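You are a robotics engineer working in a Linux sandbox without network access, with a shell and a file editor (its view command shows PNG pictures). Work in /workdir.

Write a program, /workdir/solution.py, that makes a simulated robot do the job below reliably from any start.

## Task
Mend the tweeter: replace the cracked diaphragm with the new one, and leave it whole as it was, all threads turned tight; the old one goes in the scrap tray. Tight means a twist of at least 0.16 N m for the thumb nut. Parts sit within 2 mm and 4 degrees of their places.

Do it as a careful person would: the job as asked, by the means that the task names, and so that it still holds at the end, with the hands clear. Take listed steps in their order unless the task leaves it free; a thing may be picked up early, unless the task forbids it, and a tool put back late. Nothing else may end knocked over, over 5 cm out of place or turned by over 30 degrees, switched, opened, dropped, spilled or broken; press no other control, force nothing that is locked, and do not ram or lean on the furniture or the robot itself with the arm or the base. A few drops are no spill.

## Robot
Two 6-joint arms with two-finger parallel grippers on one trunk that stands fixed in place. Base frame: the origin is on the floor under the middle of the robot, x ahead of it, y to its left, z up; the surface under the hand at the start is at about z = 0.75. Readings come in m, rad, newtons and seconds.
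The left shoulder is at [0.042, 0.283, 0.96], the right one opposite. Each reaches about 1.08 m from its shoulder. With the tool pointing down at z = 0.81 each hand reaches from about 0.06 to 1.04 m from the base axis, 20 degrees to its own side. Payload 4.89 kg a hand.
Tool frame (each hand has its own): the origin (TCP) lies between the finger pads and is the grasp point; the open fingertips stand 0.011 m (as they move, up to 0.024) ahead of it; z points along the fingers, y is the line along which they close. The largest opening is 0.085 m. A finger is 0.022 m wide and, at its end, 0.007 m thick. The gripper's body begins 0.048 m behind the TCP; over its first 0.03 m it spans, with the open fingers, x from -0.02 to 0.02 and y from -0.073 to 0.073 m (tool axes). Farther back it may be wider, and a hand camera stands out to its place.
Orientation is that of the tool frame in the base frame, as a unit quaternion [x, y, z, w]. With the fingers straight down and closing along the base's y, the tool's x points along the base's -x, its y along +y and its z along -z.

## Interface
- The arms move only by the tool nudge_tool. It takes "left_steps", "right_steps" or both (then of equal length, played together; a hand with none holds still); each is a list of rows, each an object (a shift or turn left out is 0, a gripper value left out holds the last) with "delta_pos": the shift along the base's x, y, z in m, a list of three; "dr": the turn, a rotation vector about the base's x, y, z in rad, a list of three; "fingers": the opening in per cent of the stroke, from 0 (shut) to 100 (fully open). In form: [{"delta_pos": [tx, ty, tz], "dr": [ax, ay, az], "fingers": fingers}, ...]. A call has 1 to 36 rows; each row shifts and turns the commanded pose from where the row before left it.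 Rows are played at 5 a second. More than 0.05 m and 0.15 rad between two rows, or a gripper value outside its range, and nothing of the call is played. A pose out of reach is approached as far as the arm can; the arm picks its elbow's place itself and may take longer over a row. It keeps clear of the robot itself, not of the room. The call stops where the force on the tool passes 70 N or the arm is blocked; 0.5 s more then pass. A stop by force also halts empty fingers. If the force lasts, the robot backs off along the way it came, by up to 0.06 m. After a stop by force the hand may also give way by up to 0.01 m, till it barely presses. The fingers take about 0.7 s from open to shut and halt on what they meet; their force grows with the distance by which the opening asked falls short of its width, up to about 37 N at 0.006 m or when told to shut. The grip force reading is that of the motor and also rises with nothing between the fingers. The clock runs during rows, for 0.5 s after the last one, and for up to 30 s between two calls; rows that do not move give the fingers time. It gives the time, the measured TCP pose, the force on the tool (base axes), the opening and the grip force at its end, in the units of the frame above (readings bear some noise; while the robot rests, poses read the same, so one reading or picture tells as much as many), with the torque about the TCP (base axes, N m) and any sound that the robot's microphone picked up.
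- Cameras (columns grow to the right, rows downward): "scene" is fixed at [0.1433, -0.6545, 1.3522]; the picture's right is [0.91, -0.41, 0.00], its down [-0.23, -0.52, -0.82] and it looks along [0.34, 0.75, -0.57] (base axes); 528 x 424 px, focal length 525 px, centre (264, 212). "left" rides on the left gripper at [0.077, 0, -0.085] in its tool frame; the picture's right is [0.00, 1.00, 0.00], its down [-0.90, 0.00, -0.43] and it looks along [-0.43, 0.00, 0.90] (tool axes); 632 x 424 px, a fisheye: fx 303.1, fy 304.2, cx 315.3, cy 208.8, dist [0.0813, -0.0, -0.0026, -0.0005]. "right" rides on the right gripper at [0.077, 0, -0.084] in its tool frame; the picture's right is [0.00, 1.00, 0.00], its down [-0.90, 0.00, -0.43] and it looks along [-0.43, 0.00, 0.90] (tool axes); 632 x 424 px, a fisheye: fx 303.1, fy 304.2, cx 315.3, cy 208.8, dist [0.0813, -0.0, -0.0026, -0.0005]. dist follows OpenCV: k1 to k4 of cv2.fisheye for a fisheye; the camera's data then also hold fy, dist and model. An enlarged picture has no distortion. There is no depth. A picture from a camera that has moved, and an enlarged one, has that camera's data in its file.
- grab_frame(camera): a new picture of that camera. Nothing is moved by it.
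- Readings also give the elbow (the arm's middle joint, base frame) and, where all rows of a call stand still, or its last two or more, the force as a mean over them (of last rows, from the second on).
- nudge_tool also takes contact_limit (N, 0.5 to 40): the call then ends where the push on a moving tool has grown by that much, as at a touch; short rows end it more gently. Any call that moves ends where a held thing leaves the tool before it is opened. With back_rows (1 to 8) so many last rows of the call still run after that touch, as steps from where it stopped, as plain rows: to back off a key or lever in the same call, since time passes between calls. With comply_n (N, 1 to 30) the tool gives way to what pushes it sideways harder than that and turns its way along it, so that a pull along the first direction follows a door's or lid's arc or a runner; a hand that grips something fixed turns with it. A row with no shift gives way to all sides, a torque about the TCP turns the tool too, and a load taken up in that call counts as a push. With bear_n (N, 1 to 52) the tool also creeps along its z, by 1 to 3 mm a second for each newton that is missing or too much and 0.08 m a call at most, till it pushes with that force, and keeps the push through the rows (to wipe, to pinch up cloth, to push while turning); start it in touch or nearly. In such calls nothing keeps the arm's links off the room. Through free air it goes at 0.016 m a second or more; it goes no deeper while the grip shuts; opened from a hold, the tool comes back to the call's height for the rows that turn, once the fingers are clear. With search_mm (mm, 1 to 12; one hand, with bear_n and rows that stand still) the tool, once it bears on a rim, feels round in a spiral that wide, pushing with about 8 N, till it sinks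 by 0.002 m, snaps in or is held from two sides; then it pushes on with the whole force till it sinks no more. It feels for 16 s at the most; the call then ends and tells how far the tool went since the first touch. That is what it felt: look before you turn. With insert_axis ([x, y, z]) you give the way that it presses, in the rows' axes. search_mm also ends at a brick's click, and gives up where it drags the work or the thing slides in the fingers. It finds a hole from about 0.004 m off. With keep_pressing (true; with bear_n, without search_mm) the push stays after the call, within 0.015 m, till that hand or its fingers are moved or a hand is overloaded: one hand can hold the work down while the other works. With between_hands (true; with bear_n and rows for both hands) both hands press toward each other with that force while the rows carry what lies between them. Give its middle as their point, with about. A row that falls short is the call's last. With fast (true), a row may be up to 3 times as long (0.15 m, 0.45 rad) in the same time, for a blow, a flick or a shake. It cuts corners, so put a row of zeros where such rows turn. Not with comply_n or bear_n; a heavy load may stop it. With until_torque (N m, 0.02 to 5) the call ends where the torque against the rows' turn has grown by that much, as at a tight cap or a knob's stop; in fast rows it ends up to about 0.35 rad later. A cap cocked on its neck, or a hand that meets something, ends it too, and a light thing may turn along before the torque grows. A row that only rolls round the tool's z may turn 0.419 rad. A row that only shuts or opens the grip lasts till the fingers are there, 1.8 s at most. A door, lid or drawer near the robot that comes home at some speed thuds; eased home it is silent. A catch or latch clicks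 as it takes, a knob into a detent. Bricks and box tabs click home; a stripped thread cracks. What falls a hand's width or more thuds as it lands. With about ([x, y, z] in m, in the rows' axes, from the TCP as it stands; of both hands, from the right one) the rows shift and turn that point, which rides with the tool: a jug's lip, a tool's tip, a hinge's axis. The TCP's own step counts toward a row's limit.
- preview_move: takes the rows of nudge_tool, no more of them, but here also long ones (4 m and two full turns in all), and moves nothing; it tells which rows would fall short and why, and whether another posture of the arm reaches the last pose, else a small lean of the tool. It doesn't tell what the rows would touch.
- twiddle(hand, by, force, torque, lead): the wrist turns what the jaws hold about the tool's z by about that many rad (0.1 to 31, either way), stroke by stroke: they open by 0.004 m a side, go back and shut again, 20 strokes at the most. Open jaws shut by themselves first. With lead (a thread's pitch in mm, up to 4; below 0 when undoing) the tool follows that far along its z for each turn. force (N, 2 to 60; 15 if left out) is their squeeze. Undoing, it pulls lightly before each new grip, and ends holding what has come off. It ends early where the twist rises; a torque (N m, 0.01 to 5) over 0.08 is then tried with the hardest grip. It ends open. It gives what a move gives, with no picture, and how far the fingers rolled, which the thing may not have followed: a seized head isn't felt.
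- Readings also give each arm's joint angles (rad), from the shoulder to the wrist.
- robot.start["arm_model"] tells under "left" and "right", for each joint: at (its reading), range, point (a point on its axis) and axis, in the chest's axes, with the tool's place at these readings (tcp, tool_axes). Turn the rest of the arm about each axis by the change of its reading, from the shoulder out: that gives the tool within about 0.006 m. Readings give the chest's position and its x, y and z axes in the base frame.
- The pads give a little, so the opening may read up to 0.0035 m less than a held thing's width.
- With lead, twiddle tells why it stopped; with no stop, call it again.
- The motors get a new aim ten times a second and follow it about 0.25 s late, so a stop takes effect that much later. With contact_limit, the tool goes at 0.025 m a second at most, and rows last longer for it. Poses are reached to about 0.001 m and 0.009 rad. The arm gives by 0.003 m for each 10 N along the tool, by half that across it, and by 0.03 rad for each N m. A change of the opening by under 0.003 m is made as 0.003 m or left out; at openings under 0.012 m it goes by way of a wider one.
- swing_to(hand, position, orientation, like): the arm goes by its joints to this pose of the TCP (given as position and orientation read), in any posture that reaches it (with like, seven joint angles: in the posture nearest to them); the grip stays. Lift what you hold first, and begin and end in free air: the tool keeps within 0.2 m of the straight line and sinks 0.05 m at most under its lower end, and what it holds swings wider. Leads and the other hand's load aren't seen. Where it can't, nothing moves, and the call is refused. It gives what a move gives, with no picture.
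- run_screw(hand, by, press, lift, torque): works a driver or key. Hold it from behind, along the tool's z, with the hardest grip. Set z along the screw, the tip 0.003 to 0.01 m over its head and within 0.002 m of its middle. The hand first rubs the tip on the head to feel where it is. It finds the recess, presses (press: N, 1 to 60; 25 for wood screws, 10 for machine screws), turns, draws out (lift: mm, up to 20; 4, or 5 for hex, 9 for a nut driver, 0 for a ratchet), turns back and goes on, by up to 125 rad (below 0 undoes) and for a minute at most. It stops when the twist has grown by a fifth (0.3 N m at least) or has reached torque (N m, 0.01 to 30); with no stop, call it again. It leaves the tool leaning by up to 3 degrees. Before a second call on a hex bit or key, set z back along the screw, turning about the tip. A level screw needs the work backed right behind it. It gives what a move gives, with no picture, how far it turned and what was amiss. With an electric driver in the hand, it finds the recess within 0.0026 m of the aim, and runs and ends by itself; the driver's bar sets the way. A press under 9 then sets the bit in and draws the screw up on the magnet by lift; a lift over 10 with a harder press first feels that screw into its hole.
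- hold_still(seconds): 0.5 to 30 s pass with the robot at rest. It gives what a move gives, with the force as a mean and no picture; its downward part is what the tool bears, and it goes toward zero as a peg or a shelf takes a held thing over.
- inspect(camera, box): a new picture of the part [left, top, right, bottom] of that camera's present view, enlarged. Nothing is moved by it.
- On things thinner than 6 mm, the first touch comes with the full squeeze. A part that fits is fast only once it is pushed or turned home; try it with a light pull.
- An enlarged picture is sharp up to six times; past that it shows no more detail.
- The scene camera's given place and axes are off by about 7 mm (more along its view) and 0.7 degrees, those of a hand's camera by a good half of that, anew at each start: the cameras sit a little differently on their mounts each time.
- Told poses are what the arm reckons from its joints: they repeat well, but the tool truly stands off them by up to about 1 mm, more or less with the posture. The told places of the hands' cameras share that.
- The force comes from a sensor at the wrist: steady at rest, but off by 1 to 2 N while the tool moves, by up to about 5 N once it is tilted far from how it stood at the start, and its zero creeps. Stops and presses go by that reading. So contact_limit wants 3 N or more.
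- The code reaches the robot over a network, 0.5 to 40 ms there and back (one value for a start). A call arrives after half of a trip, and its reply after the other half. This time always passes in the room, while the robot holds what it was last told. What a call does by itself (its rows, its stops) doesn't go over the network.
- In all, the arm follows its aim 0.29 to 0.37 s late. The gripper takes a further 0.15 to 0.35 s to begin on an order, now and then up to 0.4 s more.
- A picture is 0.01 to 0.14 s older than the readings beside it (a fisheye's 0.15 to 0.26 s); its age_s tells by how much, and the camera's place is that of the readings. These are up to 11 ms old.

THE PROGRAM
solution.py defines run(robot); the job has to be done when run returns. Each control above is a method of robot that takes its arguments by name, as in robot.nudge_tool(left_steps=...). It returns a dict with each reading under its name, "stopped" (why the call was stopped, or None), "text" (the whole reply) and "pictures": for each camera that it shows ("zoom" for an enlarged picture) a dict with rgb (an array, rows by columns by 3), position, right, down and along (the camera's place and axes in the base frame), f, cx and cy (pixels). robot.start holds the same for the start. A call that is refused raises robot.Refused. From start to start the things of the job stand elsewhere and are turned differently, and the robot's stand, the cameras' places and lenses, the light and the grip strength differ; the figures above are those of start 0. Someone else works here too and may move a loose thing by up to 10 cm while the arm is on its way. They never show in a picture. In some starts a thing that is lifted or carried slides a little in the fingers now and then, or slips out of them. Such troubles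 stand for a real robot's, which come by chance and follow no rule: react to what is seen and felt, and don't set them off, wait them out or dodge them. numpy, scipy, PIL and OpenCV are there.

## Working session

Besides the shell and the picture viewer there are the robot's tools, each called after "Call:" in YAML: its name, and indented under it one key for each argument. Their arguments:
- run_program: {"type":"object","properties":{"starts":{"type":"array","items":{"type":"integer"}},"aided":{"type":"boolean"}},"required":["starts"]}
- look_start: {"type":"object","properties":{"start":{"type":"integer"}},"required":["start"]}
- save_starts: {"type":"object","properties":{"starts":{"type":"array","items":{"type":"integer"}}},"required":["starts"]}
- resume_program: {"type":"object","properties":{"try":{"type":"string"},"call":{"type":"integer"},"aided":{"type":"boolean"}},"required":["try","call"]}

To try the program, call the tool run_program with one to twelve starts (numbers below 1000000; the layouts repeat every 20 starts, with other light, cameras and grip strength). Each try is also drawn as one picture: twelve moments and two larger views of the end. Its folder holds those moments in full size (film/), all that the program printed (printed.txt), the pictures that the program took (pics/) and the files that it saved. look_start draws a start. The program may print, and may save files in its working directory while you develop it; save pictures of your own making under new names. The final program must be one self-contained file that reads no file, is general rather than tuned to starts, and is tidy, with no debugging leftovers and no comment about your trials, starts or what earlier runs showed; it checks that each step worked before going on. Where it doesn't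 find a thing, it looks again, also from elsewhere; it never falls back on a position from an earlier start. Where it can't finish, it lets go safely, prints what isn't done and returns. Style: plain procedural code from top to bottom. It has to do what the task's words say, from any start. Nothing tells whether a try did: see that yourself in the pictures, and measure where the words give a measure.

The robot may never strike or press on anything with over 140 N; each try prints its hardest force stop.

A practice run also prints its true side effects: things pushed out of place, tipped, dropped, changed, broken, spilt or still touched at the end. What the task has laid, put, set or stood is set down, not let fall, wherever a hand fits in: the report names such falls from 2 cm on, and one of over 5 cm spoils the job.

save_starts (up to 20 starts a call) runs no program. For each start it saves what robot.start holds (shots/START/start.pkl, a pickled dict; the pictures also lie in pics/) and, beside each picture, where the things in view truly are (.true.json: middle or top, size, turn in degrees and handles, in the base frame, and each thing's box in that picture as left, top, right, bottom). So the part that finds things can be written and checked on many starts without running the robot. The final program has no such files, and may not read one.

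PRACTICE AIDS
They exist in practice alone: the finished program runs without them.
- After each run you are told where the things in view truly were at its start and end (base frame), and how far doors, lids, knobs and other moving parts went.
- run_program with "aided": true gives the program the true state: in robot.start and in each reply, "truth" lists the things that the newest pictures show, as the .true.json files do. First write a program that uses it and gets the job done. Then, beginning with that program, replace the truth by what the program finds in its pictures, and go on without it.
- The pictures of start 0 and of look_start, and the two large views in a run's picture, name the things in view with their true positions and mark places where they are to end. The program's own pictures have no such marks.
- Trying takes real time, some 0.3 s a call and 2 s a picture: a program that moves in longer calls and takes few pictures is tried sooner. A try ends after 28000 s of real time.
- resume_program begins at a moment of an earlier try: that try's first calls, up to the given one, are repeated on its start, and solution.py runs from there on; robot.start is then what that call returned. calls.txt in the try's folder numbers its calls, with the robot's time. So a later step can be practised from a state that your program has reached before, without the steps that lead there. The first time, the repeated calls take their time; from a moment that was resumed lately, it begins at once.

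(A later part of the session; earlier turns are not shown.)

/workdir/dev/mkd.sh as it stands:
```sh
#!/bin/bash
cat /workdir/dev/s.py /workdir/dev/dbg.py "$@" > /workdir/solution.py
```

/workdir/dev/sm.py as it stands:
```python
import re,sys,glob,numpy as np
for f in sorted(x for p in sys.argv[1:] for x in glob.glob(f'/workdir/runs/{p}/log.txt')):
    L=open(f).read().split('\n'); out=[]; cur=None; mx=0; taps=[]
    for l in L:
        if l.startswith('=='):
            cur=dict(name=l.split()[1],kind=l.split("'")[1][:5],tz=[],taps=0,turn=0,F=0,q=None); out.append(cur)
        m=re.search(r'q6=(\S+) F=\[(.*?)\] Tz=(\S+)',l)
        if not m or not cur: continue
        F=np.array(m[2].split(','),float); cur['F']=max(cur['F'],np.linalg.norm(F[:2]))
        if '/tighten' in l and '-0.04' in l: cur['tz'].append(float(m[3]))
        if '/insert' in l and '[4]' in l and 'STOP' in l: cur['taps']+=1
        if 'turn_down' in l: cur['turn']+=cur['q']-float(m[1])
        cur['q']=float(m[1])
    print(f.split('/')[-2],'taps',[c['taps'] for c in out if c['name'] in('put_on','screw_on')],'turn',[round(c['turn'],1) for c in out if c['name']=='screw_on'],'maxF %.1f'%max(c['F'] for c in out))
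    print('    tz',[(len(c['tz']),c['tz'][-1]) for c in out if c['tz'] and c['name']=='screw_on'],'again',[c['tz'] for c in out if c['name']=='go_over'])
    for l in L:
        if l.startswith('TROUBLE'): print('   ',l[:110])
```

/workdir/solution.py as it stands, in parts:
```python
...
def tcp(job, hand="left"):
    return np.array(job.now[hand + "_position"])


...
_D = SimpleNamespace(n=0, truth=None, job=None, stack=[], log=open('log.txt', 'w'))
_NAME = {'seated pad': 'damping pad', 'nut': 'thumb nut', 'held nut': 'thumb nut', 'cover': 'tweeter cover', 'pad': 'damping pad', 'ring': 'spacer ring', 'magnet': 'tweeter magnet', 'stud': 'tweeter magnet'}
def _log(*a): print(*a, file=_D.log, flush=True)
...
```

```bash
cd /workdir; python dev/sm.py '025*'; grep "TROUBLE\|^==\|^   see" runs/025_start84/log.txt | cut -c1-260 | awk '/== put_on .*pad/{f=1} f' | head -80
```

```text
025_start76 taps [1, 1, 0, 1, 1, 1, 1, 1] turn [38.6, 38.9, 39.4] maxF 3.8
    tz [(8, 0.31), (16, 0.3), (5, 0.3)] again [[0.16, 0.1, 0.06, 0.01, -0.03, -0.05, 0.13, 0.26, 0.34], [0.33, 0.02], [0.01, -0.03, -0.06, 0.12, 0.3]]
    TROUBLE in put_on/fetch/squeeze the fingers did not close on it
025_start77 taps [1, 2, 1, 1, 1, 1, 1] turn [38.5, 39.1, 39.1] maxF 5.0
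    tz [(10, 0.29), (9, 0.28), (19, 0.32)] again [[0.09, 0.05, 0.01, -0.02, -0.12, -0.07, 0.09, 0.28], [0.31, 0.0], [0.35, 0.02]]
025_start78 taps [1, 1, 1, 1, 1, 1, 1] turn [38.6, 38.7, 38.6] maxF 4.6
    tz [(8, 0.31), (8, 0.29), (6, 0.26)] again [[0.11, 0.06, 0.03, -0.02, -0.04, -0.08, 0.1, 0.22, 0.31], [0.12, 0.08, 0.04, 0.0, -0.04, -0.06, 0.12, 0.28], [0.01, -0.03, -0.1, -0.01, 0.16, 0.31]]
025_start79 taps [1, 1, 1, 1, 1, 1, 1] turn [39.2, 39.0, 38.9] maxF 3.4
    tz [(6, 0.27), (18, 0.33), (15, 0.29)] again [[-0.04, -0.11, 0.01, 0.16, 0.27], [0.36], [0.37]]
025_start80 taps [1, 1, 1, 2, 1, 1, 1] turn [38.4, 38.4, 38.2] maxF 5.0
    tz [(14, 0.31), (6, 0.3), (16, 0.32)] again [[0.34, 0.03], [0.02, 0.16, 0.27, 0.31], [0.35]]
025_start81 taps [1, 1, 1, 1, 1, 1, 1] turn [38.8, 38.0, 38.9] maxF 5.1
    tz [(14, 0.32), (12, 0.28), (14, 0.31)] again [[0.33], [0.23, 0.24, 0.25, 0.2, 0.19, 0.16, 0.12, 0.08, 0.05, -0.02, -0.02, 0.13, 0.27, 0.3], [0.31, -0.01]]
025_start82 taps [1, 1, 1, 1, 1, 1, 0, 1] turn [39.1, 39.1, 0, 39.0] maxF 3.0
    tz [(6, 0.28), (6, 0.28), (15, 0.28)] again [[0.28], [0.34, 0.01], [0.3, -0.01]]
    TROUBLE in screw_on/fetch/squeeze the fingers did not close on it
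025_start83 taps [1, 0, 1, 1, 1, 1, 1, 1] turn [39.3, 38.6, 39.3] maxF 4.1
    tz [(7, 0.36), (7, 0.28), (6, 0.29)] again [[0.03, 0.0, -0.04, -0.1, 0.06, 0.23, 0.34], [0.08, 0.02, -0.01, -0.05, -0.07, 0.09, 0.24, 0.32], [-0.02, 0.14, 0.24, 0.36]]
    TROUBLE in put_on/fetch/squeeze the fingers did not close on it
025_start84 taps [1, 1, 1, 1, 1, 1, 1, 0, 0, 0, 1] turn [39.3, 38.5, 0, 0, 0, 39.2] maxF 5.3
    tz [(8, 0.32), (7, 0.29), (6, 0.28)] again [[0.03, -0.02, -0.05, -0.1, 0.07, 0.24, 0.31], [0.01, -0.02, -0.04, -0.09, 0.11, 0.27], [0.08, 0.21, 0.31]]
    TROUBLE in put_on/check_seated it is not seen sitting in its place
    TROUBLE in screw_on/insert/carry it slipped out of the fingers
    TROUBLE in screw_on/stand_up/fetch/squeeze the fingers did not close on it
    TROUBLE in screw_on/stand_up/feel_down it slipped out of the fingers
025_start85 taps [1, 3, 1, 1, 1, 1, 1] turn [38.2, 38.7, 39.0] maxF 5.4
    tz [(19, 0.32), (3, 0.29), (16, 0.38)] again [[0.3, 0.42], [0.22, 0.32], [0.38, 0.01]]
025_start86 taps [1, 4, 1, 1, 1, 1, 1] turn [39.1, 38.5, 39.2] maxF 4.7
    tz [(11, 0.3), (7, 0.29), (7, 0.28)] again [[0.0, -0.05, 0.08, 0.23, 0.3], [0.03, -0.01, -0.04, 0.15, 0.27, 0.28, 0.3], [0.28]]
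025_start87 taps [1, 1, 1, 1, 1, 1, 1] turn [38.7, 38.0, 38.4] maxF 5.6
    tz [(14, 0.41), (21, 0.27), (11, 0.24)] again [[0.25, 0.21, 0.22, 0.19, 0.18, 0.16, 0.1, 0.08, 0.05, 0.01, -0.03, -0.01, 0.16, 0.27], [0.21, 0.3], [0.17, 0.19, 0.15, 0.14, 0.1, 0.08, 0.04, 0.02, -0.04, 0.01, 0.13, 0.25, -0.04]]
== put_on ['pad'] t 543.1
   see magnet pic 47 0.33s  | q=0.78 [0.4433 0.1797 0.7599] [0.  0.  0.7] col=[39.46  0.15] err=[ 1.3 -0.3 -0.1] yaw=0.0 tilt=0
   see pad pic 48 0.05s  | q=0.79 [0.3718 0.4059 0.7599] [0.  0.  0.4] col=[46.59  0.34] err=[ 0.8 -0.1 -0.1] yaw=-1.0 tilt=0
   see pad pic 49 0.17s  | q=0.94 [0.4438 0.1798 0.8672] [ 0. -0.  1.] col=[46.49  0.37] err=[ 1.8 -0.2 -0.8] yaw=-7.0 tilt=0
   see pad pic 50 0.23s  | q=0.89 [0.4435 0.1798 0.8293] [ 0.  -0.3  1. ] col=[46.14  0.38] err=[ 1.5 -0.2 -0.7] yaw=-8.0 tilt=0
   see seated pad pic 51 0.09s  | q=0.67 [0.4408 0.1805 0.8211] [13.3 -0.6  0.7] col=[46.51  0.32] err=[-1.2  0.5  3.1] yaw=-8.0 tilt=0
TROUBLE in put_on/check_seated it is not seen sitting in its place
   see pad pic 53 0.47s  | q=0.45 [0.2605 0.5236 0.7599] [0. 0. 0.] col=[37.51  0.17] err=[-181.5  343.6  -58.1] yaw=-8.0 tilt=0
   see seated pad pic 54 0.35s  | q=0.80 [0.4423 0.1801 0.8185] [-0.1 -0.1  0.7] col=[46.89  0.32] err=[0.3 0.1 0.5] yaw=-8.0 tilt=0
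   see seated pad pic 54 0.19s  | q=0.80 [0.4422 0.1804 0.8188] [3.9 0.2 0.7] col=[46.85  0.32] err=[0.2 0.4 0.8] yaw=-8.0 tilt=0
   see seated pad pic 54 0.26s  | q=0.51 [0.4308 0.1853 0.8412] [-0.3 -6.   0.7] col=[46.37  0.33] err=[-11.2   5.3  23.2] yaw=-8.0 tilt=0
   see seated pad pic 54 0.28s  NONE truth [([0.442, 0.18, 0.824], 0)]
== put_on ['pad'] t 585.8
   see seated pad pic 56 0.16s  | q=0.89 [0.4425 0.1799 0.8185] [-0.1 -0.1  0.7] col=[46.98  0.32] err=[ 0.5 -0.1  0.5] yaw=-8.0 tilt=0
   see pad pic 57 0.12s  | q=0.94 [0.4442 0.1799 0.8656] [ 0.  -0.2  0.7] col=[46.04  0.37] err=[ 1.2 -0.1 -1.4] yaw=-8.0 tilt=0
   see pad pic 58 0.19s  | q=0.87 [0.4428 0.1791 0.8301] [ 0.  -0.   0.7] col=[46.17  0.37] err=[ 0.8  0.1 -0.9] yaw=-8.0 tilt=0
   see seated pad pic 59 0.08s  | q=0.74 [0.4427 0.1794 0.8177] [ 0.2 -1.2  0.7] col=[46.63  0.32] err=[ 0.7 -0.6 -0.3] yaw=-8.0 tilt=0
== put_on ['cover'] t 623.1
   see magnet pic 61 0.39s  | q=0.76 [0.443  0.1798 0.7599] [0.  0.  0.7] col=[39.82  0.15] err=[ 1.  -0.2 -0.1] yaw=0.0 tilt=0
   see cover pic 62 0.18s  | q=0.85 [0.442  0.3293 0.7599] [0.  0.  0.5] col=[29.5   0.13] err=[ 1.  -0.7 -0.1] yaw=0.0 tilt=0
   see cover pic 63 0.20s  | q=0.71 [0.4418 0.1793 0.8681] [-0.   0.6  0.4] col=[34.38  0.12] err=[-0.2  0.3  1.1] yaw=0.0 tilt=0
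   see cover pic 64 0.33s  | q=0.69 [0.4435 0.18   0.8222] [-0.   0.7  0.4] col=[37.82  0.12] err=[-0.5 -0.   1.2] yaw=0.0 tilt=0
   see cover pic 65 0.16s  | q=0.65 [0.4433 0.1793 0.798 ] [-0.1  0.1  1.1] col=[29.2   0.11] err=[0.3 0.3 0. ] yaw=0.0 tilt=0
== screw_on ['nut'] t 659.0
   see stud pic 67 0.05s  | q=0.90 [0.4803 0.18   0.7599] [0. 0. 0.] col=[] err=[38.3 -0.  -0.1] yaw=0.0 tilt=0 | q=0.63 [0.4805 0.1862 0.7599] [0. 0. 0.] col=[] err=[38.5  6.2 -0.1] yaw=0.0 tilt=0
   see nut pic 68 0.03s  | q=0.95 [0.4231 0.0616 0.7599] [0.  0.  0.4] col=[37.01  0.83] err=[ 1.1 -0.4 -0.1] yaw=-69.0 tilt=0
   see held nut pic 69 0.13s  | q=0.88 [0.4794 0.1799 0.8675] [-0.   0.3  0.9] col=[34.63  0.89] err=[ 0.4 -0.1 -0.5] yaw=-68.0 tilt=0
   see held nut pic 70 0.10s  | q=0.88 [0.4806 0.1802 0.8555] [-0.   0.2  0.9] col=[35.42  0.87] err=[0.6 0.2 0.5] yaw=-68.0 tilt=0
   see nut pic 71 0.07s  | q=0.65 [0.4805 0.1801 0.8356] [0.  0.  0.7] col=[35.86  0.87] err=[ 0.5  0.1 -0.4] yaw=266.0 tilt=0
== screw_on ['nut'] t 794.0
   see stud pic 73 0.05s  | q=0.87 [0.4246 0.2122 0.7599] [0. 0. 0.] col=[] err=[-18.4  32.2  -0.1] yaw=0.0 tilt=0 | q=0.43 [0.4215 0.2148 0.7599] [0. 0. 0.] col=[] err=[-21.5  34.8  -0.1] yaw=0.0 tilt=0
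   see nut pic 74 0.02s  | q=0.94 [0.3788 0.0313 0.7599] [0.  0.  0.4] col=[37.1   0.83] err=[ 0.8 -0.7 -0.1] yaw=-68.0 tilt=0
   see held nut pic 75 0.16s  | q=0.93 [0.4243 0.2123 0.8681] [-0.   1.3  1.3] col=[35.33  0.88] err=[0.3 0.3 0.1] yaw=-67.0 tilt=1
   see held nut pic 76 0.13s  | q=0.82 [0.4241 0.2121 0.8547] [-0.   0.3  1.3] col=[35.22  0.88] err=[-0.9  0.1  1.7] yaw=-67.0 tilt=1
   see nut pic 77 0.09s  | q=0.59 [0.4253 0.2121 0.8361] [0.  0.  0.7] col=[36.    0.85] err=[1.3 0.1 0.1] yaw=269.0 tilt=0
== screw_on ['nut'] t 936.9
   see stud pic 79 0.02s  | q=0.87 [0.4242 0.1478 0.7599] [0. 0. 0.] col=[] err=[-18.8 -32.2  -0.1] yaw=0.0 tilt=0
   see nut pic 80 0.02s  | q=0.94 [0.3801 0.0887 0.7599] [0.  0.  0.4] col=[36.19  0.84] err=[ 0.1 -0.3 -0.1] yaw=-68.0 tilt=0
TROUBLE in screw_on/insert/carry it slipped out of the fingers
   see nut pic 81 0.30s  | q=0.77 [0.7045 0.0738 0.7599] [0. 0. 0.] col=[37.25  0.62] err=[ 224.5 -106.2  -76.1] yaw=266.0 tilt=0 | q=0.54 [0.3876 0.0587 0.7599] [0. 0. 0.] col=[35.52  0.84] err=[-3.4  0.7 -0.1] yaw=269.0 tilt=180 | q=0.44 [ 0.4202 -0.0665  0.
== screw_on ['nut'] t 962.9
TROUBLE in screw_on/stand_up/fetch/squeeze the fingers did not close on it
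   see nut pic 85 0.29s  | q=0.77 [0.6997 0.0831 0.7599] [0. 0. 0.] col=[37.26  0.61] err=[248.7  48.1  -0.1] yaw=259.0 tilt=180 | q=0.74 [0.6701 0.0263 0.7599] [0. 0. 0.] col=[37.8   0.61] err=[219.1  -8.7  -0.1] yaw=259.0 tilt=180 | q=0.56 [0.4436 0.0359 0.7
== screw_on ['nut'] t 993.7
TROUBLE in screw_on/stand_up/feel_down it slipped out of the fingers
   see nut pic 89 0.25s  | q=0.58 [0.4515 0.3787 0.7599] [0. 0. 0.] col=[34.49  0.85] err=[-3.5 -0.3 -0.1] yaw=241.0 tilt=180 | q=0.47 [0.5109 0.1272 0.7599] [0. 0. 0.] col=[30.56  0.88] err=[ 30.9 -52.8 -76.1] yaw=266.0 tilt=0 | q=0.46 [0.6435 0.0868 0.7599] 
== screw_on ['nut'] t 1022.9
   see nut pic 93 0.27s  | q=0.62 [0.4137 0.3733 0.7599] [0. 0. 0.] col=[35.    0.83] err=[-4.3 -0.7 -0.1] yaw=247.0 tilt=180 | q=0.46 [0.5204 0.1291 0.7599] [0. 0. 0.] col=[28.24  0.91] err=[ 40.4 -50.9 -76.1] yaw=266.0 tilt=0
   see nut pic 96 0.35s  | q=0.57 [0.5202 0.1296 0.7599] [0. 0. 0.] col=[30.42  0.95] err=[ 40.2 -50.4 -76.1] yaw=266.0 tilt=0 | q=0.46 [0.6819 0.3222 0.7599] [0. 0. 0.] col=[38.05  0.35] err=[201.9 142.2 -76.1] yaw=266.0 tilt=0 | q=0.43 [0.4587 0.1792 0.7599]
   see nut pic 99 0.36s  | q=0.54 [0.4196 0.3811 0.7599] [0. 0. 0.] col=[35.05  0.87] err=[-0.4  0.1 -0.1] yaw=-72.0 tilt=0 | q=0.48 [0.5208 0.1291 0.7599] [0. 0. 0.] col=[29.54  0.93] err=[ 40.8 -50.9 -76.1] yaw=266.0 tilt=0 | q=0.44 [0.6478 0.0876 0.7599] [0
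   see nut pic 100 0.03s  | q=0.83 [0.4205 0.3812 0.76  ] [0. 0. 0.] col=[35.24  0.87] err=[ 0.5  0.2 -0. ] yaw=-72.0 tilt=0
   see stud pic 102 0.04s  | q=0.90 [0.4241 0.1476 0.7599] [0. 0. 0.] col=[] err=[-18.9 -32.4  -0.1] yaw=0.0 tilt=0
   see nut pic 103 0.02s  | q=0.95 [0.4204 0.3815 0.7599] [0. 0. 0.] col=[36.1   0.86] err=[ 0.4  0.5 -0.1] yaw=-72.0 tilt=0
   see held nut pic 104 0.11s  | q=0.88 [0.4245 0.148  0.8686] [ 0.  -0.4  0.5] col=[34.82  0.89] err=[ 0.5 -0.   0.6] yaw=-66.0 tilt=1
   see held nut pic 105 0.13s  | q=0.84 [0.4242 0.1475 0.8548] [ 0.  -0.7  0.5] col=[34.89  0.87] err=[0.2 0.5 0.8] yaw=-66.0 tilt=1
   see nut pic 106 0.10s  | q=0.80 [0.4245 0.1479 0.8361] [0.  0.  0.7] col=[35.8   0.86] err=[ 0.5 -0.1  0.1] yaw=269.0 tilt=0
== go_over ['nut'] t 1284.5
   see nut pic 108 0.04s  | q=0.88 [0.48   0.1797 0.8359] [0. 0. 0.] col=[35.71  0.85] err=[ 0.  -0.3 -0.1] yaw=266.0 tilt=0
== go_over ['nut'] t 1308.2
   see nut pic 109 0.05s  | q=0.91 [0.4249 0.2119 0.8359] [0. 0. 0.] col=[36.08  0.86] err=[ 0.9 -0.1 -0.1] yaw=269.0 tilt=0
== go_over ['nut'] t 1332.7
   see nut pic 110 0.06s  | q=0.94 [0.4243 0.1479 0.8359] [0. 0. 0.] col=[35.87  0.85] err=[ 0.3 -0.1 -0.1] yaw=269.0 tilt=0
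== scrap ['cracked diaphragm'] t 1355.0
   see cracked diaphragm pic 111 0.12s  | q=0.97 [ 0.423  -0.0653  0.7639] [0.  0.  0.4] col=[18.47  0.88 28.02  0.76] err=[ 1.  -0.3 -0.1] yaw=0.0 tilt=0
```

View /workdir/runs/025_start84/film.png

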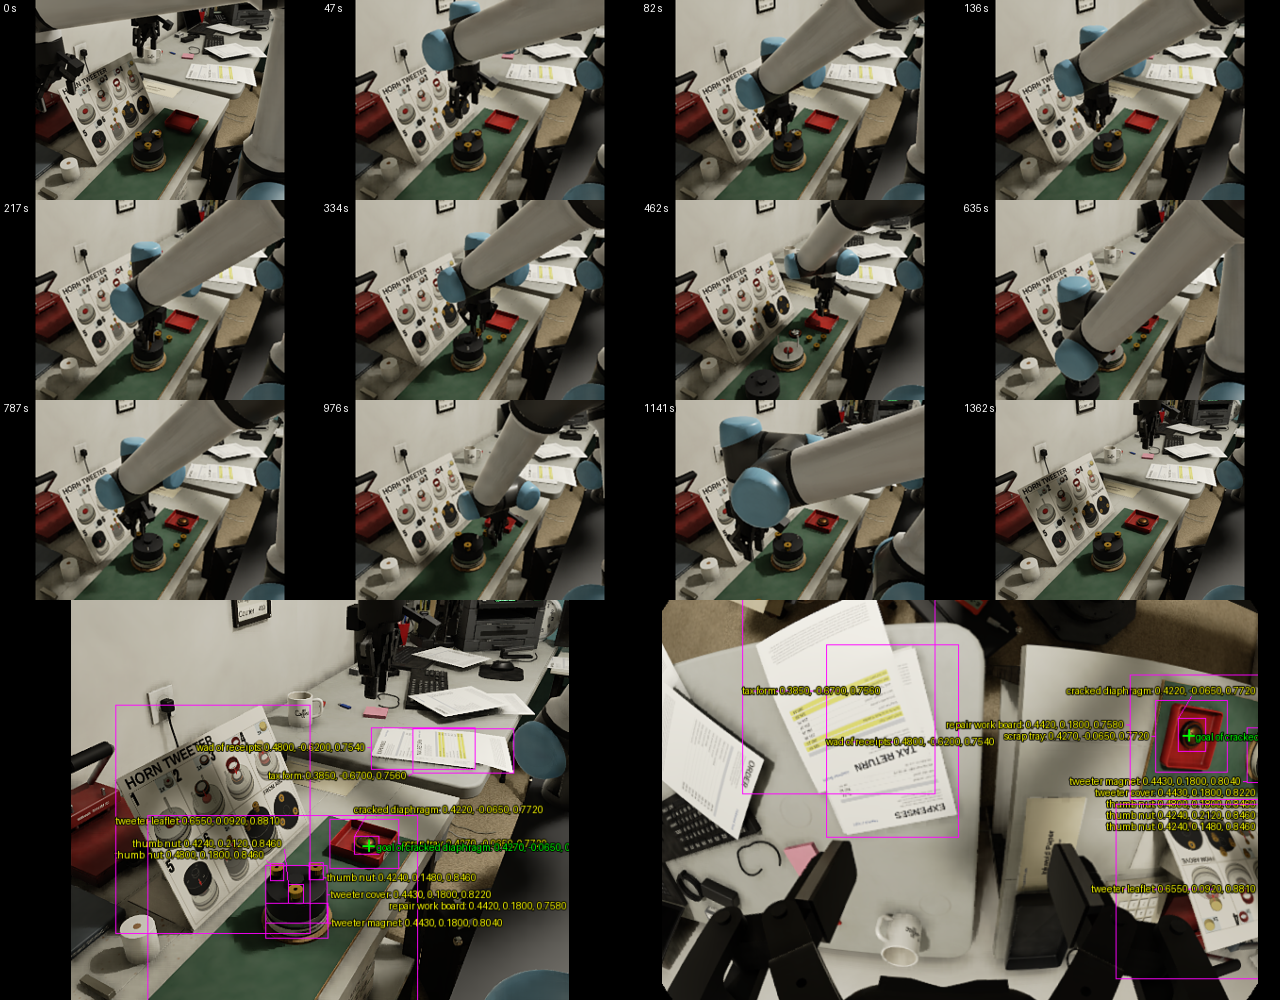

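```bash
cd /workdir; ls -la dev; grep -ho "\['[^]]*\]$" runs/025*/log.txt | sed 's/[0-9.]\+/N/g' | sort | uniq -c | sort -rn | head -20; for f in dev/x1.py dev/x2.py; do echo "--- $f"; cat $f 2>/dev/null | head -60; done
```

```text
total 340
drwxr-xr-x 2 agent agent  4096 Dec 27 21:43 .
drwxr-xr-x 7 agent agent  4096 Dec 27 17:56 ..
-rw-r--r-- 1 agent agent  2188 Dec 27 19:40 an.py
-rw-r--r-- 1 agent agent  1189 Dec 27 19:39 cal.json
-rw-r--r-- 1 agent agent  4815 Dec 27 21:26 dbg.py
-rw-r--r-- 1 agent agent  4432 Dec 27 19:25 dbg_v1.py
-rw-r--r-- 1 agent agent  1133 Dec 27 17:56 e1.py
-rw-r--r-- 1 agent agent   316 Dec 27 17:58 e2.py
-rw-r--r-- 1 agent agent   882 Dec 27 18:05 e3.py
-rw-r--r-- 1 agent agent  1741 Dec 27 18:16 e4.py
-rw-r--r-- 1 agent agent  1758 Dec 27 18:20 e5.py
-rw-r--r-- 1 agent agent  2026 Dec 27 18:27 e6.py
-rw-r--r-- 1 agent agent   728 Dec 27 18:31 e7.py
-rw-r--r-- 1 agent agent  1610 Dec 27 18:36 e8.py
-rw-r--r-- 1 agent agent   984 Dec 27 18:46 e9.py
-rw-r--r-- 1 agent agent  5086 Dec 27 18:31 lib.py
-rwxr-xr-x 1 agent agent    75 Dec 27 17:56 mk.sh
-rw-r--r-- 1 agent agent    82 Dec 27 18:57 mkd.sh
-rw-r--r-- 1 agent agent   441 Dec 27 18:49 mounts.json
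-rw-r--r-- 1 agent agent   954 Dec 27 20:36 moves.py
-rw-r--r-- 1 agent agent   898 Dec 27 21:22 nmoves.py
-rw-r--r-- 1 agent agent   634 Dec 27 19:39 recal.py
-rw-r--r-- 1 agent agent 45460 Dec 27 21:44 s.py
-rw-r--r-- 1 agent agent 38812 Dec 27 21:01 s_v1.py
-rw-r--r-- 1 agent agent 45056 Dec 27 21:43 s_v2.py
-rw-r--r-- 1 agent agent  1197 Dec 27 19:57 sm.py
-rw-r--r-- 1 agent agent   431 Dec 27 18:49 t1.py
-rw-r--r-- 1 agent agent   505 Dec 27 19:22 t10.py
-rw-r--r-- 1 agent agent  1255 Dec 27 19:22 t11.py
-rw-r--r-- 1 agent agent  1142 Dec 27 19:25 t12.py
-rw-r--r-- 1 agent agent   929 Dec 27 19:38 t13.py
-rw-r--r-- 1 agent agent  1943 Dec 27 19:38 t14.py
-rw-r--r-- 1 agent agent  1281 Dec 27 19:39 t15.py
-rw-r--r-- 1 agent agent   708 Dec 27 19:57 t16.py
-rw-r--r-- 1 agent agent  1605 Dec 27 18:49 t2.py
-rw-r--r-- 1 agent agent   726 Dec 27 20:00 t20.py
-rw-r--r-- 1 agent agent   923 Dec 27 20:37 t21.py
-rw-r--r-- 1 agent agent  1554 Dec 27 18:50 t3.py
-rw-r--r-- 1 agent agent  1261 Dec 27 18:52 t4.py
-rw-r--r-- 1 agent agent  2425 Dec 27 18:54 t5.py
-rw-r--r-- 1 agent agent  1046 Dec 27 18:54 t6.py
-rw-r--r-- 1 agent agent  1243 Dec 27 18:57 t7.py
-rw-r--r-- 1 agent agent   889 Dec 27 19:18 t8.py
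-rw-r--r-- 1 agent agent   825 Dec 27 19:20 t9.py
-rw-r--r-- 1 agent agent   696 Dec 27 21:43 t_rough.py
-rw-r--r-- 1 agent agent   715 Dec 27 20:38 taps.py
-rw-r--r-- 1 agent agent  3253 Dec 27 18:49 v0.py
-rw-r--r-- 1 agent agent  2017 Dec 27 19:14 x1.py
-rw-r--r-- 1 agent agent   912 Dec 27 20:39 x2.py
-rw-r--r-- 1 agent agent  3272 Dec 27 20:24 x3.py
-rw-r--r-- 1 agent agent  1468 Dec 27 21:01 x4.py
-rw-r--r-- 1 agent agent  2945 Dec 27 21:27 x5.py
      1 ['heard: thud']
--- dev/x1.py


def run(robot):
    robot = _Proxy(robot)
    job = SimpleNamespace(robot=robot, now=robot.start, mount=np.zeros(6), floor=0.76, held=None, parked={})
    get_ready(job)
    first = True
    for yaw in (0, 1.5, -1.5):
        print('yaw', yaw)
        for x in (0.22, 0.25, 0.28, 0.31, 0.34, 0.37):
            line = ''
            for y in np.arange(-0.3, 0.61, 0.05):
                a = np.array([x, y, 0.92]) - tcp(job)
                r = robot.r.preview_move(left_steps=[{'delta_pos': a.round(4).tolist(), 'dr': [0, 0, yaw]}, {'delta_pos': [0, 0, -0.137]}])
                bad = 'short' in r['text'] and 'no row' not in r['text'].lower()
                if first or (x == 0.28 and abs(y - 0.35) < 0.01 and yaw == 0): print({k: v for k, v in r.items() if k not in ('truth',)}); first = False
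                line += 'X' if bad else '.'
            print(x, line)
    for n in (0, 1):
        pose = find(job, 'nut', seated(job, 'nut', n))
        reach_for(job, 'nut', pose)
        play(job, roll_rows(0.5 - wrist(job)))
        for sign, torques in ((1, (0.05, 0.1, 0.15, 0.2, 0.25)), (-1, (0.1, 0.16, 0.22, 0.22, 0.18, 0.28, 0.28, 0.34, 0.4, 0.5, 0.6, 0.7, 0.8))) if n == 0 else ((-1, (0.1, 0.13, 0.16, 0.19, 0.22, 0.25, 0.28)),):
            for T in torques:
                release(job, 'nut'); play(job, [fingers(0)]); q = wrist(job)
                st = play(job, roll_rows(sign * 0.9, 0.04), until_torque=T)
                close_look(job)
                t = min([t for t in _D.truth if t['name'] == 'thumb nut'], key=lambda t: np.linalg.norm(t['centre'][:2] - pose[:2]))
                m = [t['yaw'] for t in _D.truth if 'magnet' in t['name']]
                print(n, sign, T, 'turned', round(wrist(job) - q, 3), 'Tz', job.now['left_wrist_torque'][2], 'yaw', t['yaw'], m, bool(st), 'crack' in job.now['text'])
                if sign > 0 and not st: break
                if abs(wrist(job)) > 1.9: release(job, 'nut'); play(job, roll_rows(-wrist(job)))
        release(job, 'nut'); recover(job)
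--- dev/x2.py

def run(robot):
    robot = _Proxy(robot)
    job = SimpleNamespace(robot=robot.r, now=robot.start, mount=np.zeros(6), floor=0.76, held=None)
    _D.job = job
    for hand in ("left", "right"):
        shift(job, max(0.0, job.floor + SURVEY - tcp(job, hand)[2]) * UP, hand=hand)
    move(job, np.array([0.42, -0.48, job.floor + SURVEY]), DOWN, hand="right")
    travel(job, np.array([0.36, 0.3]), HOVER)
    for y in (0.0, 0.1, 0.2, 0.27, 0.34, 0.41, 0.48, 0.53):
        row = []
        for x in (0.225, 0.25, 0.275, 0.3):
            out = ''
            for yaw in (0.0, 1.0, -1.0):
                ok = [l for l in (0.0, 0.15, 0.28, 0.4, 0.55) if reachable(job, np.array([x + 0.022 * np.sin(l) - 0.003, y, 0.781]), upright(yaw, l))][:1] if yaw == 0 or not out.startswith('0.0 ') else ['']
                out += f'{ok[0] if ok else "X"} '
            row.append(f'{out:16s}')
        _log('GRID', y, *row)
```

```bash
cd /workdir; grep -h "^DROP" runs/*/log.txt | cut -c1-150 | grep -v "DROP nut" | sort | head -120; grep -l "slipped out" runs/*/log.txt | wc -l; grep -B1 "slipped out" runs/0{1[5-9],2[0-5]}*/log.txt | grep -v "^--" | grep -v TROUBLE | cut -c1-210
```

```text
DROP cover C tw ([-0.092, 0.133], 'from hand', np.float64(0.093), 'z', [0.0, 0.049], 'tilt', 180) pic 43
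DROP cover D mat ([-0.047, 0.254], 'from hand', np.float64(0.001), 'z', [0.0, 0.049], 'tilt', 0) pic 37
DROP cover D tw ([-0.001, 0.148], 'from hand', np.float64(0.001), 'z', [0.0, 0.049], 'tilt', 0) pic 32
DROP cover D tw ([-0.001, 0.15], 'from hand', np.float64(0.001), 'z', [0.0, 0.049], 'tilt', 0) pic 48
DROP cover S tw ([0.001, 0.087], 'from hand', np.float64(0.064), 'z', [-0.002, 0.09], 'tilt', 26) pic 48
DROP cracked diaphragm A tw ([-0.0, -0.0], 'from hand', np.float64(0.001), 'z', [0.038, 0.055], 'tilt', 0) pic 59
DROP cracked diaphragm S tw ([0.014, 0.08], 'from hand', np.float64(0.098), 'z', [-0.002, 0.035], 'tilt', 21) pic 56
DROP cracked diaphragm S tw ([0.124, -0.001], 'from hand', np.float64(0.206), 'z', [-0.018, 0.043], 'tilt', 117) pic 62
DROP new diaphragm D mat ([0.009, 0.168], 'from hand', np.float64(0.001), 'z', [0.0, 0.017], 'tilt', 0) pic 65
DROP new diaphragm D mat ([0.035, 0.174], 'from hand', np.float64(0.001), 'z', [0.0, 0.017], 'tilt', 0) pic 59
DROP new diaphragm S mat ([-0.004, 0.15], 'from hand', np.float64(0.151), 'z', [-0.009, 0.033], 'tilt', 158) pic 62
DROP new diaphragm S mat ([0.005, 0.112], 'from hand', np.float64(0.112), 'z', [-0.004, 0.039], 'tilt', 23) pic 68
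DROP pad A mat ([-0.001, -0.001], 'from hand', np.float64(0.001), 'z', [0.058, 0.071], 'tilt', 0) pic 44
DROP pad B tw ([-0.0, -0.0], 'from hand', np.float64(0.001), 'z', [0.058, 0.071], 'tilt', 0) pic 53
DROP pad C mat ([0.012, 0.088], 'from hand', np.float64(0.089), 'z', [0.0, 0.013], 'tilt', 180) pic 49
DROP pad D tw ([0.016, 0.119], 'from hand', np.float64(0.002), 'z', [0.0, 0.013], 'tilt', 0) pic 46
DROP pad E tw ([-0.068, 0.162], 'from hand', np.float64(0.0), 'z', [0.0, 0.013], 'tilt', 0) pic 56
DROP pad S tw ([-0.016, 0.121], 'from hand', np.float64(0.002), 'z', [0.0, 0.013], 'tilt', 0) pic 40
DROP ring B mat ([-0.0, 0.002], 'from hand', np.float64(0.001), 'z', [0.047, 0.067], 'tilt', 5) pic 64
DROP ring C mat ([0.052, 0.09], 'from hand', np.float64(0.105), 'z', [0.0, 0.014], 'tilt', 180) pic 53
DROP ring D tw ([0.061, 0.146], 'from hand', np.float64(0.001), 'z', [0.0, 0.014], 'tilt', 0) pic 52
DROP ring E tw ([0.062, 0.192], 'from hand', np.float64(0.0), 'z', [0.0, 0.014], 'tilt', 0) pic 59
DROP ring S mat ([0.04, 0.092], 'from hand', np.float64(0.1), 'z', [-0.001, 0.031], 'tilt', 20) pic 55
DROP ring S tw ([0.043, 0.075], 'from hand', np.float64(0.038), 'z', [0.0, 0.014], 'tilt', 0) pic 50
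DROP trouble cover the fingers met something on the way down
DROP trouble cover the fingers met something on the way down
DROP trouble cover the fingers met something on the way down
DROP trouble cover the fingers met something on the way down
DROP trouble cover there is no free place on the mat
DROP trouble nut it slipped out of the fingers
DROP trouble nut it slipped out of the fingers
DROP trouble nut the fingers met something on the way down
DROP trouble nut the fingers met something on the way down
DROP trouble nut the fingers met something on the way down
DROP trouble nut the fingers met something on the way down
7
runs/019_start26/log.txt-  take_off/set_down      t=448.8 d=[  0.    0.  -42.2] w=[0. 0. 0.]  [4] -> p=[0.3463 0.4494 0.8061] q6=-0.588 F=[-0.3, -0.4, 0.0] Tz=0.0 gap=0.0455 g=0.0 STOP stopped in row 7 (left ha
runs/020_start42/log.txt-  carry                  t=161.3 d=[  0.    0.  107.4] w=[0. 0. 0.]   -> p=[ 0.3795 -0.0197  0.8765] q6=1.946 F=[0.2, -0.7, -0.5] Tz=0.0 gap=0.0183 g=0.0 STOP stopped in row 4 (left han
runs/020_start42/log.txt:DROP trouble nut it slipped out of the fingers
runs/020_start44/log.txt-  carry                  t=215.1 d=[  0.    0.  107.9] w=[0. 0. 0.]   -> p=[0.4201 0.0596 0.8839] q6=0.518 F=[0.5, -0.2, -0.2] Tz=0.0 gap=0.0176 g=0.1 STOP stopped in row 5 (left hand):
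runs/020_start44/log.txt:DROP trouble nut it slipped out of the fingers
runs/022_start48/log.txt-  take_off/fetch         t=386.3 d=[  0.    0.  -12.2] w=[0. 0. 0.]  [15] -> p=[0.3529 0.1282 0.851 ] q6=0.332 F=[-0.2, 0.2, 4.1] Tz=0.03 gap=0.0388 g=2.0  
runs/022_start48/log.txt-  take_off/fetch         t=416.8 d=[ 0.   0.  46.1] w=[0. 0. 0.]  [12] -> p=[0.3504 0.1288 0.8963] q6=0.339 F=[0.7, -0.6, -0.5] Tz=0.01 gap=0.0381 g=0.1  
runs/024_start60/log.txt-  _topple                t=166.6 d=[  0.    0.  108.6] w=[0. 0. 0.]   -> p=[ 0.4215 -0.0863  0.904 ] q6=0.737 F=[0.3, 0.2, -0.1] Tz=0.01 gap=0.0176 g=0.0 STOP stopped in row 5 (left han
runs/024_start60/log.txt-  _topple                t=194.9 d=[ 21.4 347.1   0.5] w=[-0.702  0.25   0.01 ]   -> p=[0.4253 0.0173 0.9049] q6=1.702 F=[0.5, -0.7, -1.7] Tz=-0.01 gap=0.0181 g=0.1 STOP stopped in row 
runs/024_start60/log.txt-  stand_up/feel_down     t=304.9 d=[  0.    0.  115.7] w=[0. 0. 0.]   -> p=[0.4523 0.2334 0.9043] q6=1.909 F=[-1.6, 0.7, 1.0] Tz=-0.07 gap=0.0172 g=0.0 STOP stopped in row 5 (left hand)
runs/024_start60/log.txt-  _topple/feel_down      t=369.6 d=[  0.    0.  118.6] w=[0. 0. 0.]   -> p=[0.4296 0.2392 0.876 ] q6=0.119 F=[-0.6, -0.1, 0.1] Tz=0.0 gap=0.0176 g=0.1 STOP stopped in row 4 (left hand):
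runs/025_start84/log.txt-  insert/carry           t=952.7 d=[  0.   0. 108.] w=[0. 0. 0.]   -> p=[0.3804 0.0886 0.9043] q6=0.754 F=[0.6, 0.3, -0.5] Tz=0.0 gap=0.0175 g=0.0 STOP stopped in row 5 (left hand): the
runs/025_start84/log.txt-  stand_up/feel_down     t=1013.0 d=[  0.    0.  -87.8] w=[0. 0. 0.]  [4] -> p=[0.4576 0.3797 0.8896] q6=-0.243 F=[0.8, 0.0, 0.8] Tz=0.0 gap=0.0156 g=0.0 STOP stopped in row 4 (left han
```

```bash
cd /workdir; cat > dev/x6.py <<'EOF'

# ---- practice only: let flat parts fall at random moments, and see how the program recovers
_play = play
_S = SimpleNamespace(rng=None, drops={}, P=0.05)
def play(job, rows, hand="left", **limits):
    part = job.held
    way = np.linalg.norm(np.sum([r.get('delta_pos', [0, 0, 0]) for r in rows], 0))
    if part and part.kind != 'nut' and way > 0.02 and _S.drops.get(part.kind, 0) < 2 and _S.rng.random() < _S.P * min(len(rows), 4):
        k = _S.rng.integers(len(rows))
        if k >= 1 or not limits:
            _S.drops[part.kind] = _S.drops.get(part.kind, 0) + 1
            head = [dict(r) for r in rows[:k + 3]]
            head[k]['fingers'] = (part.width + 0.004) / 0.00085
            job.held = None
            stopped = _play(job, head, hand, **limits)
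            job.robot.hold_still(seconds=0.5)
            job.held = part
            _log('FORCED', part.kind, '/'.join(_D.stack), 'row', k, 'of', len(rows), 'tcp', tcp(job) - job.tweeter[:3])
            print('FORCED', part.kind, _D.stack[-1], (tcp(job) - job.tweeter[:3]).round(3))
            _play(job, [{'fingers': (part.width - 0.004) / 0.00085}])
            if stopped or not rows[k + 3:]: return stopped
            rows = rows[k + 3:]
    return _play(job, rows, hand, **limits)

_persist = persist
def persist(job, what, step, part):
    if part.kind == 'nut' and 'undo' not in what: return
    return _persist(job, what, step, part)

_search = search
def search(job, part):
    try: _search(job, part)
    finally:
        ts = [t for t in _D.truth if t['name'] == _NAME.get(part.kind, part.kind)]
        _log('SEARCH', part.kind, None if part.pose is None else (part.pose - np.r_[job.tweeter[:3], 0, 0, 0]).round(3), [(np.round(np.array(t['centre']) - job.tweeter[:3], 3), t['tilt']) for t in ts], 'pic', _D.n)

_run6 = run
def run(robot):
    _S.rng = np.random.default_rng(int(robot.start['pictures']['scene']['rgb'].sum()) % 100000)
    _run6(robot)
EOF
bash dev/mkd.sh dev/x6.py; python -c "import ast;ast.parse(open('solution.py').read())"
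```

```text
(no output)
```

Call:
run_program:
  starts: [76,77,78,79,80,81,82,83,85,86]
  aided: true

```text
start 76: the program ran to its end; ended at 1027 s after 793 calls; force stops 0; side effects: none; picture: runs/026_start76/film.png
truly, at the start (base frame, m): new diaphragm middle [0.437, 0.102, 0.768], turned -90.0 degrees; tweeter cover middle [0.392, 0.23, 0.822], turned -90.0 degrees; thumb nut middle [0.429, 0.23, 0.846], turned -90.0 degrees; thumb nut middle [0.374, 0.262, 0.846], turned -90.0 degrees; thumb nut middle [0.374, 0.198, 0.846], turned -90.0 degrees; scrap tray top [0.377, -0.015, 0.764], turned -90.0 degrees; tweeter leaflet middle [0.606, 0.148, 0.881], turned -90.0 degrees; adding machine total key middle [0.729, -0.029, 0.781], slid to -0.0 (shut 0.0, open 0.003); heavy stapler lever middle [0.837, 0.435, 0.954], turned to -0.0 degrees (shut 0.0, open 32.0); adding machine three key middle [0.756, -0.029, 0.787], slid to -0.0 (shut 0.0, open 0.003); adding machine plus key middle [0.756, -0.057, 0.787], slid to -0.0 (shut 0.0, open 0.003); scrap tray middle [0.377, -0.015, 0.772], turned -90.0 degrees; adding machine six key middle [0.783, -0.029, 0.793], slid to -0.0 (shut 0.0, open 0.003); adding machine minus key middle [0.783, -0.057, 0.793], slid to -0.0 (shut 0.0, open 0.003); staple strip middle [0.58, 0.49, 0.755], turned -90.0 degrees; pencil middle [0.64, 0.575, 0.753], turned -90.0 degrees
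truly, at the end (base frame, m): new diaphragm middle [0.391, 0.23, 0.806], turned 0.0 degrees; spacer ring middle [0.39, 0.23, 0.815], turned -124.0 degrees; damping pad middle [0.39, 0.23, 0.824], turned -137.0 degrees; tweeter cover middle [0.328, 0.38, 0.784], turned 138.0 degrees; thumb nut middle [0.372, 0.114, 0.77], turned 157.0 degrees; thumb nut middle [0.328, 0.084, 0.77], turned 156.0 degrees; thumb nut middle [0.324, 0.137, 0.77], turned -158.0 degrees; cracked diaphragm middle [0.37, -0.015, 0.772], turned -89.0 degrees; scrap tray top [0.377, -0.015, 0.764], turned -90.0 degrees; tweeter magnet middle [0.392, 0.23, 0.804], turned -90.0 degrees; repair work board middle [0.392, 0.23, 0.758], turned -90.0 degrees; paper roll middle [0.575, 0.405, 0.778], turned 180.0 degrees; staple strip middle [0.58, 0.49, 0.755], turned -90.0 degrees; tweeter leaflet middle [0.606, 0.148, 0.881], turned -90.0 degrees; wad of receipts middle [0.43, -0.57, 0.754], turned -76.0 degrees; tax form middle [0.335, -0.62, 0.756], its own corners [[0.171, -0.56, 0.735], [0.236, -0.766, 0.751], [0.501, -0.68, 0.758], [0.434, -0.474, 0.758]], 100% lying open
truly, parts that move: adding machine total key slides from 0 (shut) to 3 (open) mm: -0 at the start, -0 to -0 on the way, -0 at the end; heavy stapler lever turns from 0 (shut) to 32 (open) degrees: -0 at the start, -0 to -0 on the way, -0 at the end; adding machine three key slides from 0 (shut) to 3 (open) mm: -0 at the start, -0 to -0 on the way, -0 at the end; adding machine plus key slides from 0 (shut) to 3 (open) mm: -0 at the start, -0 to -0 on the way, -0 at the end; adding machine six key slides from 0 (shut) to 3 (open) mm: -0 at the start, -0 to -0 on the way, -0 at the end; adding machine minus key slides from 0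 (shut) to 3 (open) mm: -0 at the start, -0 to -0 on the way, -0 at the end
FORCED cover set_down [0.044 0.144 0.072]
take off the cover: it slipped out of the fingers
FORCED pad carry [-0.034  0.21   0.135]
take off the pad: it slipped out of the fingers
FORCED cracked diaphragm set_down [-0.022 -0.244  0.076]
scrap the cracked diaphragm: it slipped out of the fingers
FORCED new diaphragm carry [-0.    -0.     0.132]
fit the new diaphragm: it slipped out of the fingers
FORCED new diaphragm carry [ 0.001 -0.     0.13 ]
fit the new diaphragm: it slipped out of the fingers
fit the new diaphragm: it met something on the way down
FORCED ring carry [-0.005  0.037  0.133]
fit the ring: it slipped out of the fingers
fit the ring: the fingers met something on the way down
fit the ring: it met something on the way down
FORCED ring feel_down [-0.034  0.219  0.132]
fit the ring: it slipped out of the fingers
FORCED cover carry [0.    0.    0.172]
fit the cover: it slipped out of the fingers
fit the cover: the fingers did not close on it
fit the cover: the fingers did not close on it
fit the cover: the fingers did not close on it
fit the cover: the fingers did not close on it
fit the cover: the fingers did not close on it
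Stopped: could not fit the cover. Not done: fit the cover; screw on nut 1; screw on nut 2; screw on nut 3; make sure that nut 1 is tight; make sure that nut 2 is tight; make sure that nut 3 is tight; make sure that the cracked diaphragm is in the tray
t 1026.9 floor 0.76 mount [-0.002   0.0006 -0.0013 -0.0004  0.0028  0.0075]

start 77: the program ran to its end; ended at 675 s after 499 calls; force stops 0; side effects: hd cracked was dropped, not set down; picture: runs/026_start77/film.png
truly, at the start (base frame, m): new diaphragm middle [0.487, -0.048, 0.768], turned -90.0 degrees; tweeter cover middle [0.442, 0.08, 0.822], turned -90.0 degrees; thumb nut middle [0.479, 0.08, 0.846], turned -90.0 degrees; thumb nut middle [0.424, 0.112, 0.846], turned -90.0 degrees; thumb nut middle [0.424, 0.048, 0.846], turned -90.0 degrees; scrap tray top [0.427, -0.165, 0.764], turned -90.0 degrees; scrap tray middle [0.427, -0.165, 0.772], turned -90.0 degrees; tweeter leaflet middle [0.661, -0.002, 0.881], turned -91.0 degrees; paper roll middle [0.625, 0.255, 0.778], turned 180.0 degrees; staple strip middle [0.63, 0.34, 0.755], turned -90.0 degrees; heavy stapler lever middle [0.887, 0.285, 0.954], turned to -0.0 degrees (shut 0.0, open 32.0); adding machine plus key middle [0.806, -0.207, 0.787], slid to -0.0 (shut 0.0, open 0.003); letter middle [0.668, -0.4, 0.752], turned -178.0 degrees; pencil middle [0.69, 0.425, 0.753], turned -90.0 degrees; letter middle [0.668, -0.4, 0.751], turned 180.0 degrees; tweeter magnet middle [0.442, 0.08, 0.804], turned -90.0 degrees
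truly, at the end (base frame, m): new diaphragm middle [0.487, -0.048, 0.768], turned -90.0 degrees; spacer ring middle [0.419, -0.085, 0.777], turned -91.0 degrees; damping pad middle [0.377, 0.31, 0.766], turned -91.0 degrees; tweeter cover middle [0.441, 0.23, 0.784], turned -90.0 degrees; thumb nut middle [0.422, -0.039, 0.77], turned -158.0 degrees; thumb nut middle [0.379, -0.068, 0.77], turned -158.0 degrees; thumb nut middle [0.376, -0.011, 0.77], turned -158.0 degrees; cracked diaphragm middle [0.419, -0.084, 0.768], turned -91.0 degrees; scrap tray top [0.427, -0.165, 0.764], turned -90.0 degrees; scrap tray middle [0.427, -0.165, 0.772], turned -90.0 degrees; tweeter magnet middle [0.442, 0.08, 0.804], turned -90.0 degrees; repair work board middle [0.442, 0.08, 0.758], turned -90.0 degrees; tweeter leaflet middle [0.661, -0.002, 0.881], turned -91.0 degrees; paper roll middle [0.625, 0.255, 0.778], turned 180.0 degrees; wad of receipts middle [0.48, -0.72, 0.754], turned -76.0 degrees; letter middle [0.668, -0.4, 0.752], turned -178.0 degrees
truly, parts that move: heavy stapler lever turns from 0 (shut) to 32 (open) degrees: -0 at the start, -0 to -0 on the way, -0 at the end; adding machine plus key slides from 0 (shut) to 3 (open) mm: -0 at the start, -0 to -0 on the way, -0 at the end; adding machine minus key slides from 0 (shut) to 3 (open) mm: -0 at the start, -0 to -0 on the way, -0 at the end; adding machine clear key slides from 0 (shut) to 3 (open) mm: -0 at the start, -0 to -0 on the way, -0 at the end
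FORCED pad set_down [-0.066  0.23   0.051]
take off the pad: it slipped out of the fingers
FORCED ring fetch [-0.001  0.001  0.102]
take off the ring: it slipped out of the fingers
FORCED cracked diaphragm carry [-0.015 -0.241  0.349]
scrap the cracked diaphragm: it slipped out of the fingers
scrap the cracked diaphragm: the cracked diaphragm was not found
scrap the cracked diaphragm: the cracked diaphragm was not found
scrap the cracked diaphragm: the cracked diaphragm was not found
scrap the cracked diaphragm: the cracked diaphragm was not found
scrap the cracked diaphragm: the fingers met something on the way down
Stopped: could not scrap the cracked diaphragm. Not done: scrap the cracked diaphragm; fit the new diaphragm; fit the ring; fit the pad; fit the cover; screw on nut 1; screw on nut 2; screw on nut 3; make sure that nut 1 is tight; make sure that nut 2 is tight; make sure that nut 3 is tight; make sure that the cracked diaphragm is in the tray
t 675.0 floor 0.7594 mount [-0.0048  0.0024  0.0013 -0.0084 -0.0058 -0.0006]

start 78: the program ran to its end; ended at 815 s after 615 calls; force stops 0; side effects: none; picture: runs/026_start78/film.png
truly, at the start (base frame, m): new diaphragm middle [0.487, 0.102, 0.768], turned -90.0 degrees; tweeter cover middle [0.442, 0.23, 0.822], turned -90.0 degrees; thumb nut middle [0.479, 0.23, 0.846], turned -90.0 degrees; thumb nut middle [0.424, 0.262, 0.846], turned -90.0 degrees; thumb nut middle [0.424, 0.198, 0.846], turned -90.0 degrees; scrap tray top [0.427, -0.015, 0.764], turned -90.0 degrees; tweeter leaflet middle [0.658, 0.133, 0.881], turned -92.0 degrees; scrap tray middle [0.427, -0.015, 0.772], turned -90.0 degrees; adding machine plus key middle [0.806, -0.057, 0.787], slid to -0.0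 (shut 0.0, open 0.003); paper roll middle [0.625, 0.405, 0.778], turned 180.0 degrees; adding machine minus key middle [0.833, -0.057, 0.793], slid to -0.0 (shut 0.0, open 0.003); letter middle [0.668, -0.25, 0.752], turned -178.0 degrees; letter middle [0.668, -0.25, 0.751], turned 180.0 degrees; adding machine clear key middle [0.861, -0.057, 0.799], slid to -0.0 (shut 0.0, open 0.003); staple strip middle [0.63, 0.49, 0.755], turned -90.0 degrees; adding machine power key middle [0.896, -0.083, 0.806], slid to -0.0 (shut 0.0, open 0.003)
truly, at the end (base frame, m): new diaphragm middle [0.443, 0.229, 0.806], turned -90.0 degrees; spacer ring middle [0.483, 0.376, 0.785], turned 55.0 degrees; damping pad middle [0.504, 0.334, 0.766], turned -90.0 degrees; tweeter cover middle [0.402, 0.374, 0.784], turned -90.0 degrees; thumb nut middle [0.422, 0.114, 0.77], turned 156.0 degrees; thumb nut middle [0.381, 0.08, 0.77], turned 157.0 degrees; thumb nut middle [0.375, 0.138, 0.77], turned -159.0 degrees; cracked diaphragm middle [0.423, -0.016, 0.772], turned -90.0 degrees; scrap tray top [0.427, -0.015, 0.764], turned -90.0 degrees; tweeter magnet middle [0.442, 0.23, 0.804], turned -90.0 degrees; repair work board middle [0.442, 0.23, 0.758], turned -90.0 degrees; tweeter leaflet middle [0.658, 0.133, 0.881], turned -92.0 degrees; paper roll middle [0.625, 0.405, 0.778], turned 180.0 degrees; scrap tray middle [0.427, -0.015, 0.772], turned -90.0 degrees; staple strip middle [0.63, 0.49, 0.755], turned -90.0 degrees; wad of receipts middle [0.48, -0.57, 0.754], turned -76.0 degrees
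truly, parts that move: adding machine plus key slides from 0 (shut) to 3 (open) mm: -0 at the start, -0 to -0 on the way, -0 at the end; adding machine minus key slides from 0 (shut) to 3 (open) mm: -0 at the start, -0 to -0 on the way, -0 at the end; adding machine clear key slides from 0 (shut) to 3 (open) mm: -0 at the start, -0 to -0 on the way, -0 at the end; adding machine power key slides from 0 (shut) to 3 (open) mm: -0 at the start, -0 to -0 on the way, -0 at the end; heavy stapler lever turns from 0 (shut) to 32 (open) degrees: -0 at the start, -0 to -0 on the way, -0 at the end; hole punch chad tray slides from 0 (shut) to 120 (open) mm: 0 at the start, 0 to 0 on the way, 0 at the end
FORCED pad fetch [-0.001 -0.     0.131]
take off the pad: it slipped out of the fingers
FORCED ring carry [0.058 0.18  0.131]
take off the ring: it slipped out of the fingers
FORCED cracked diaphragm fetch [ 0.    -0.001  0.131]
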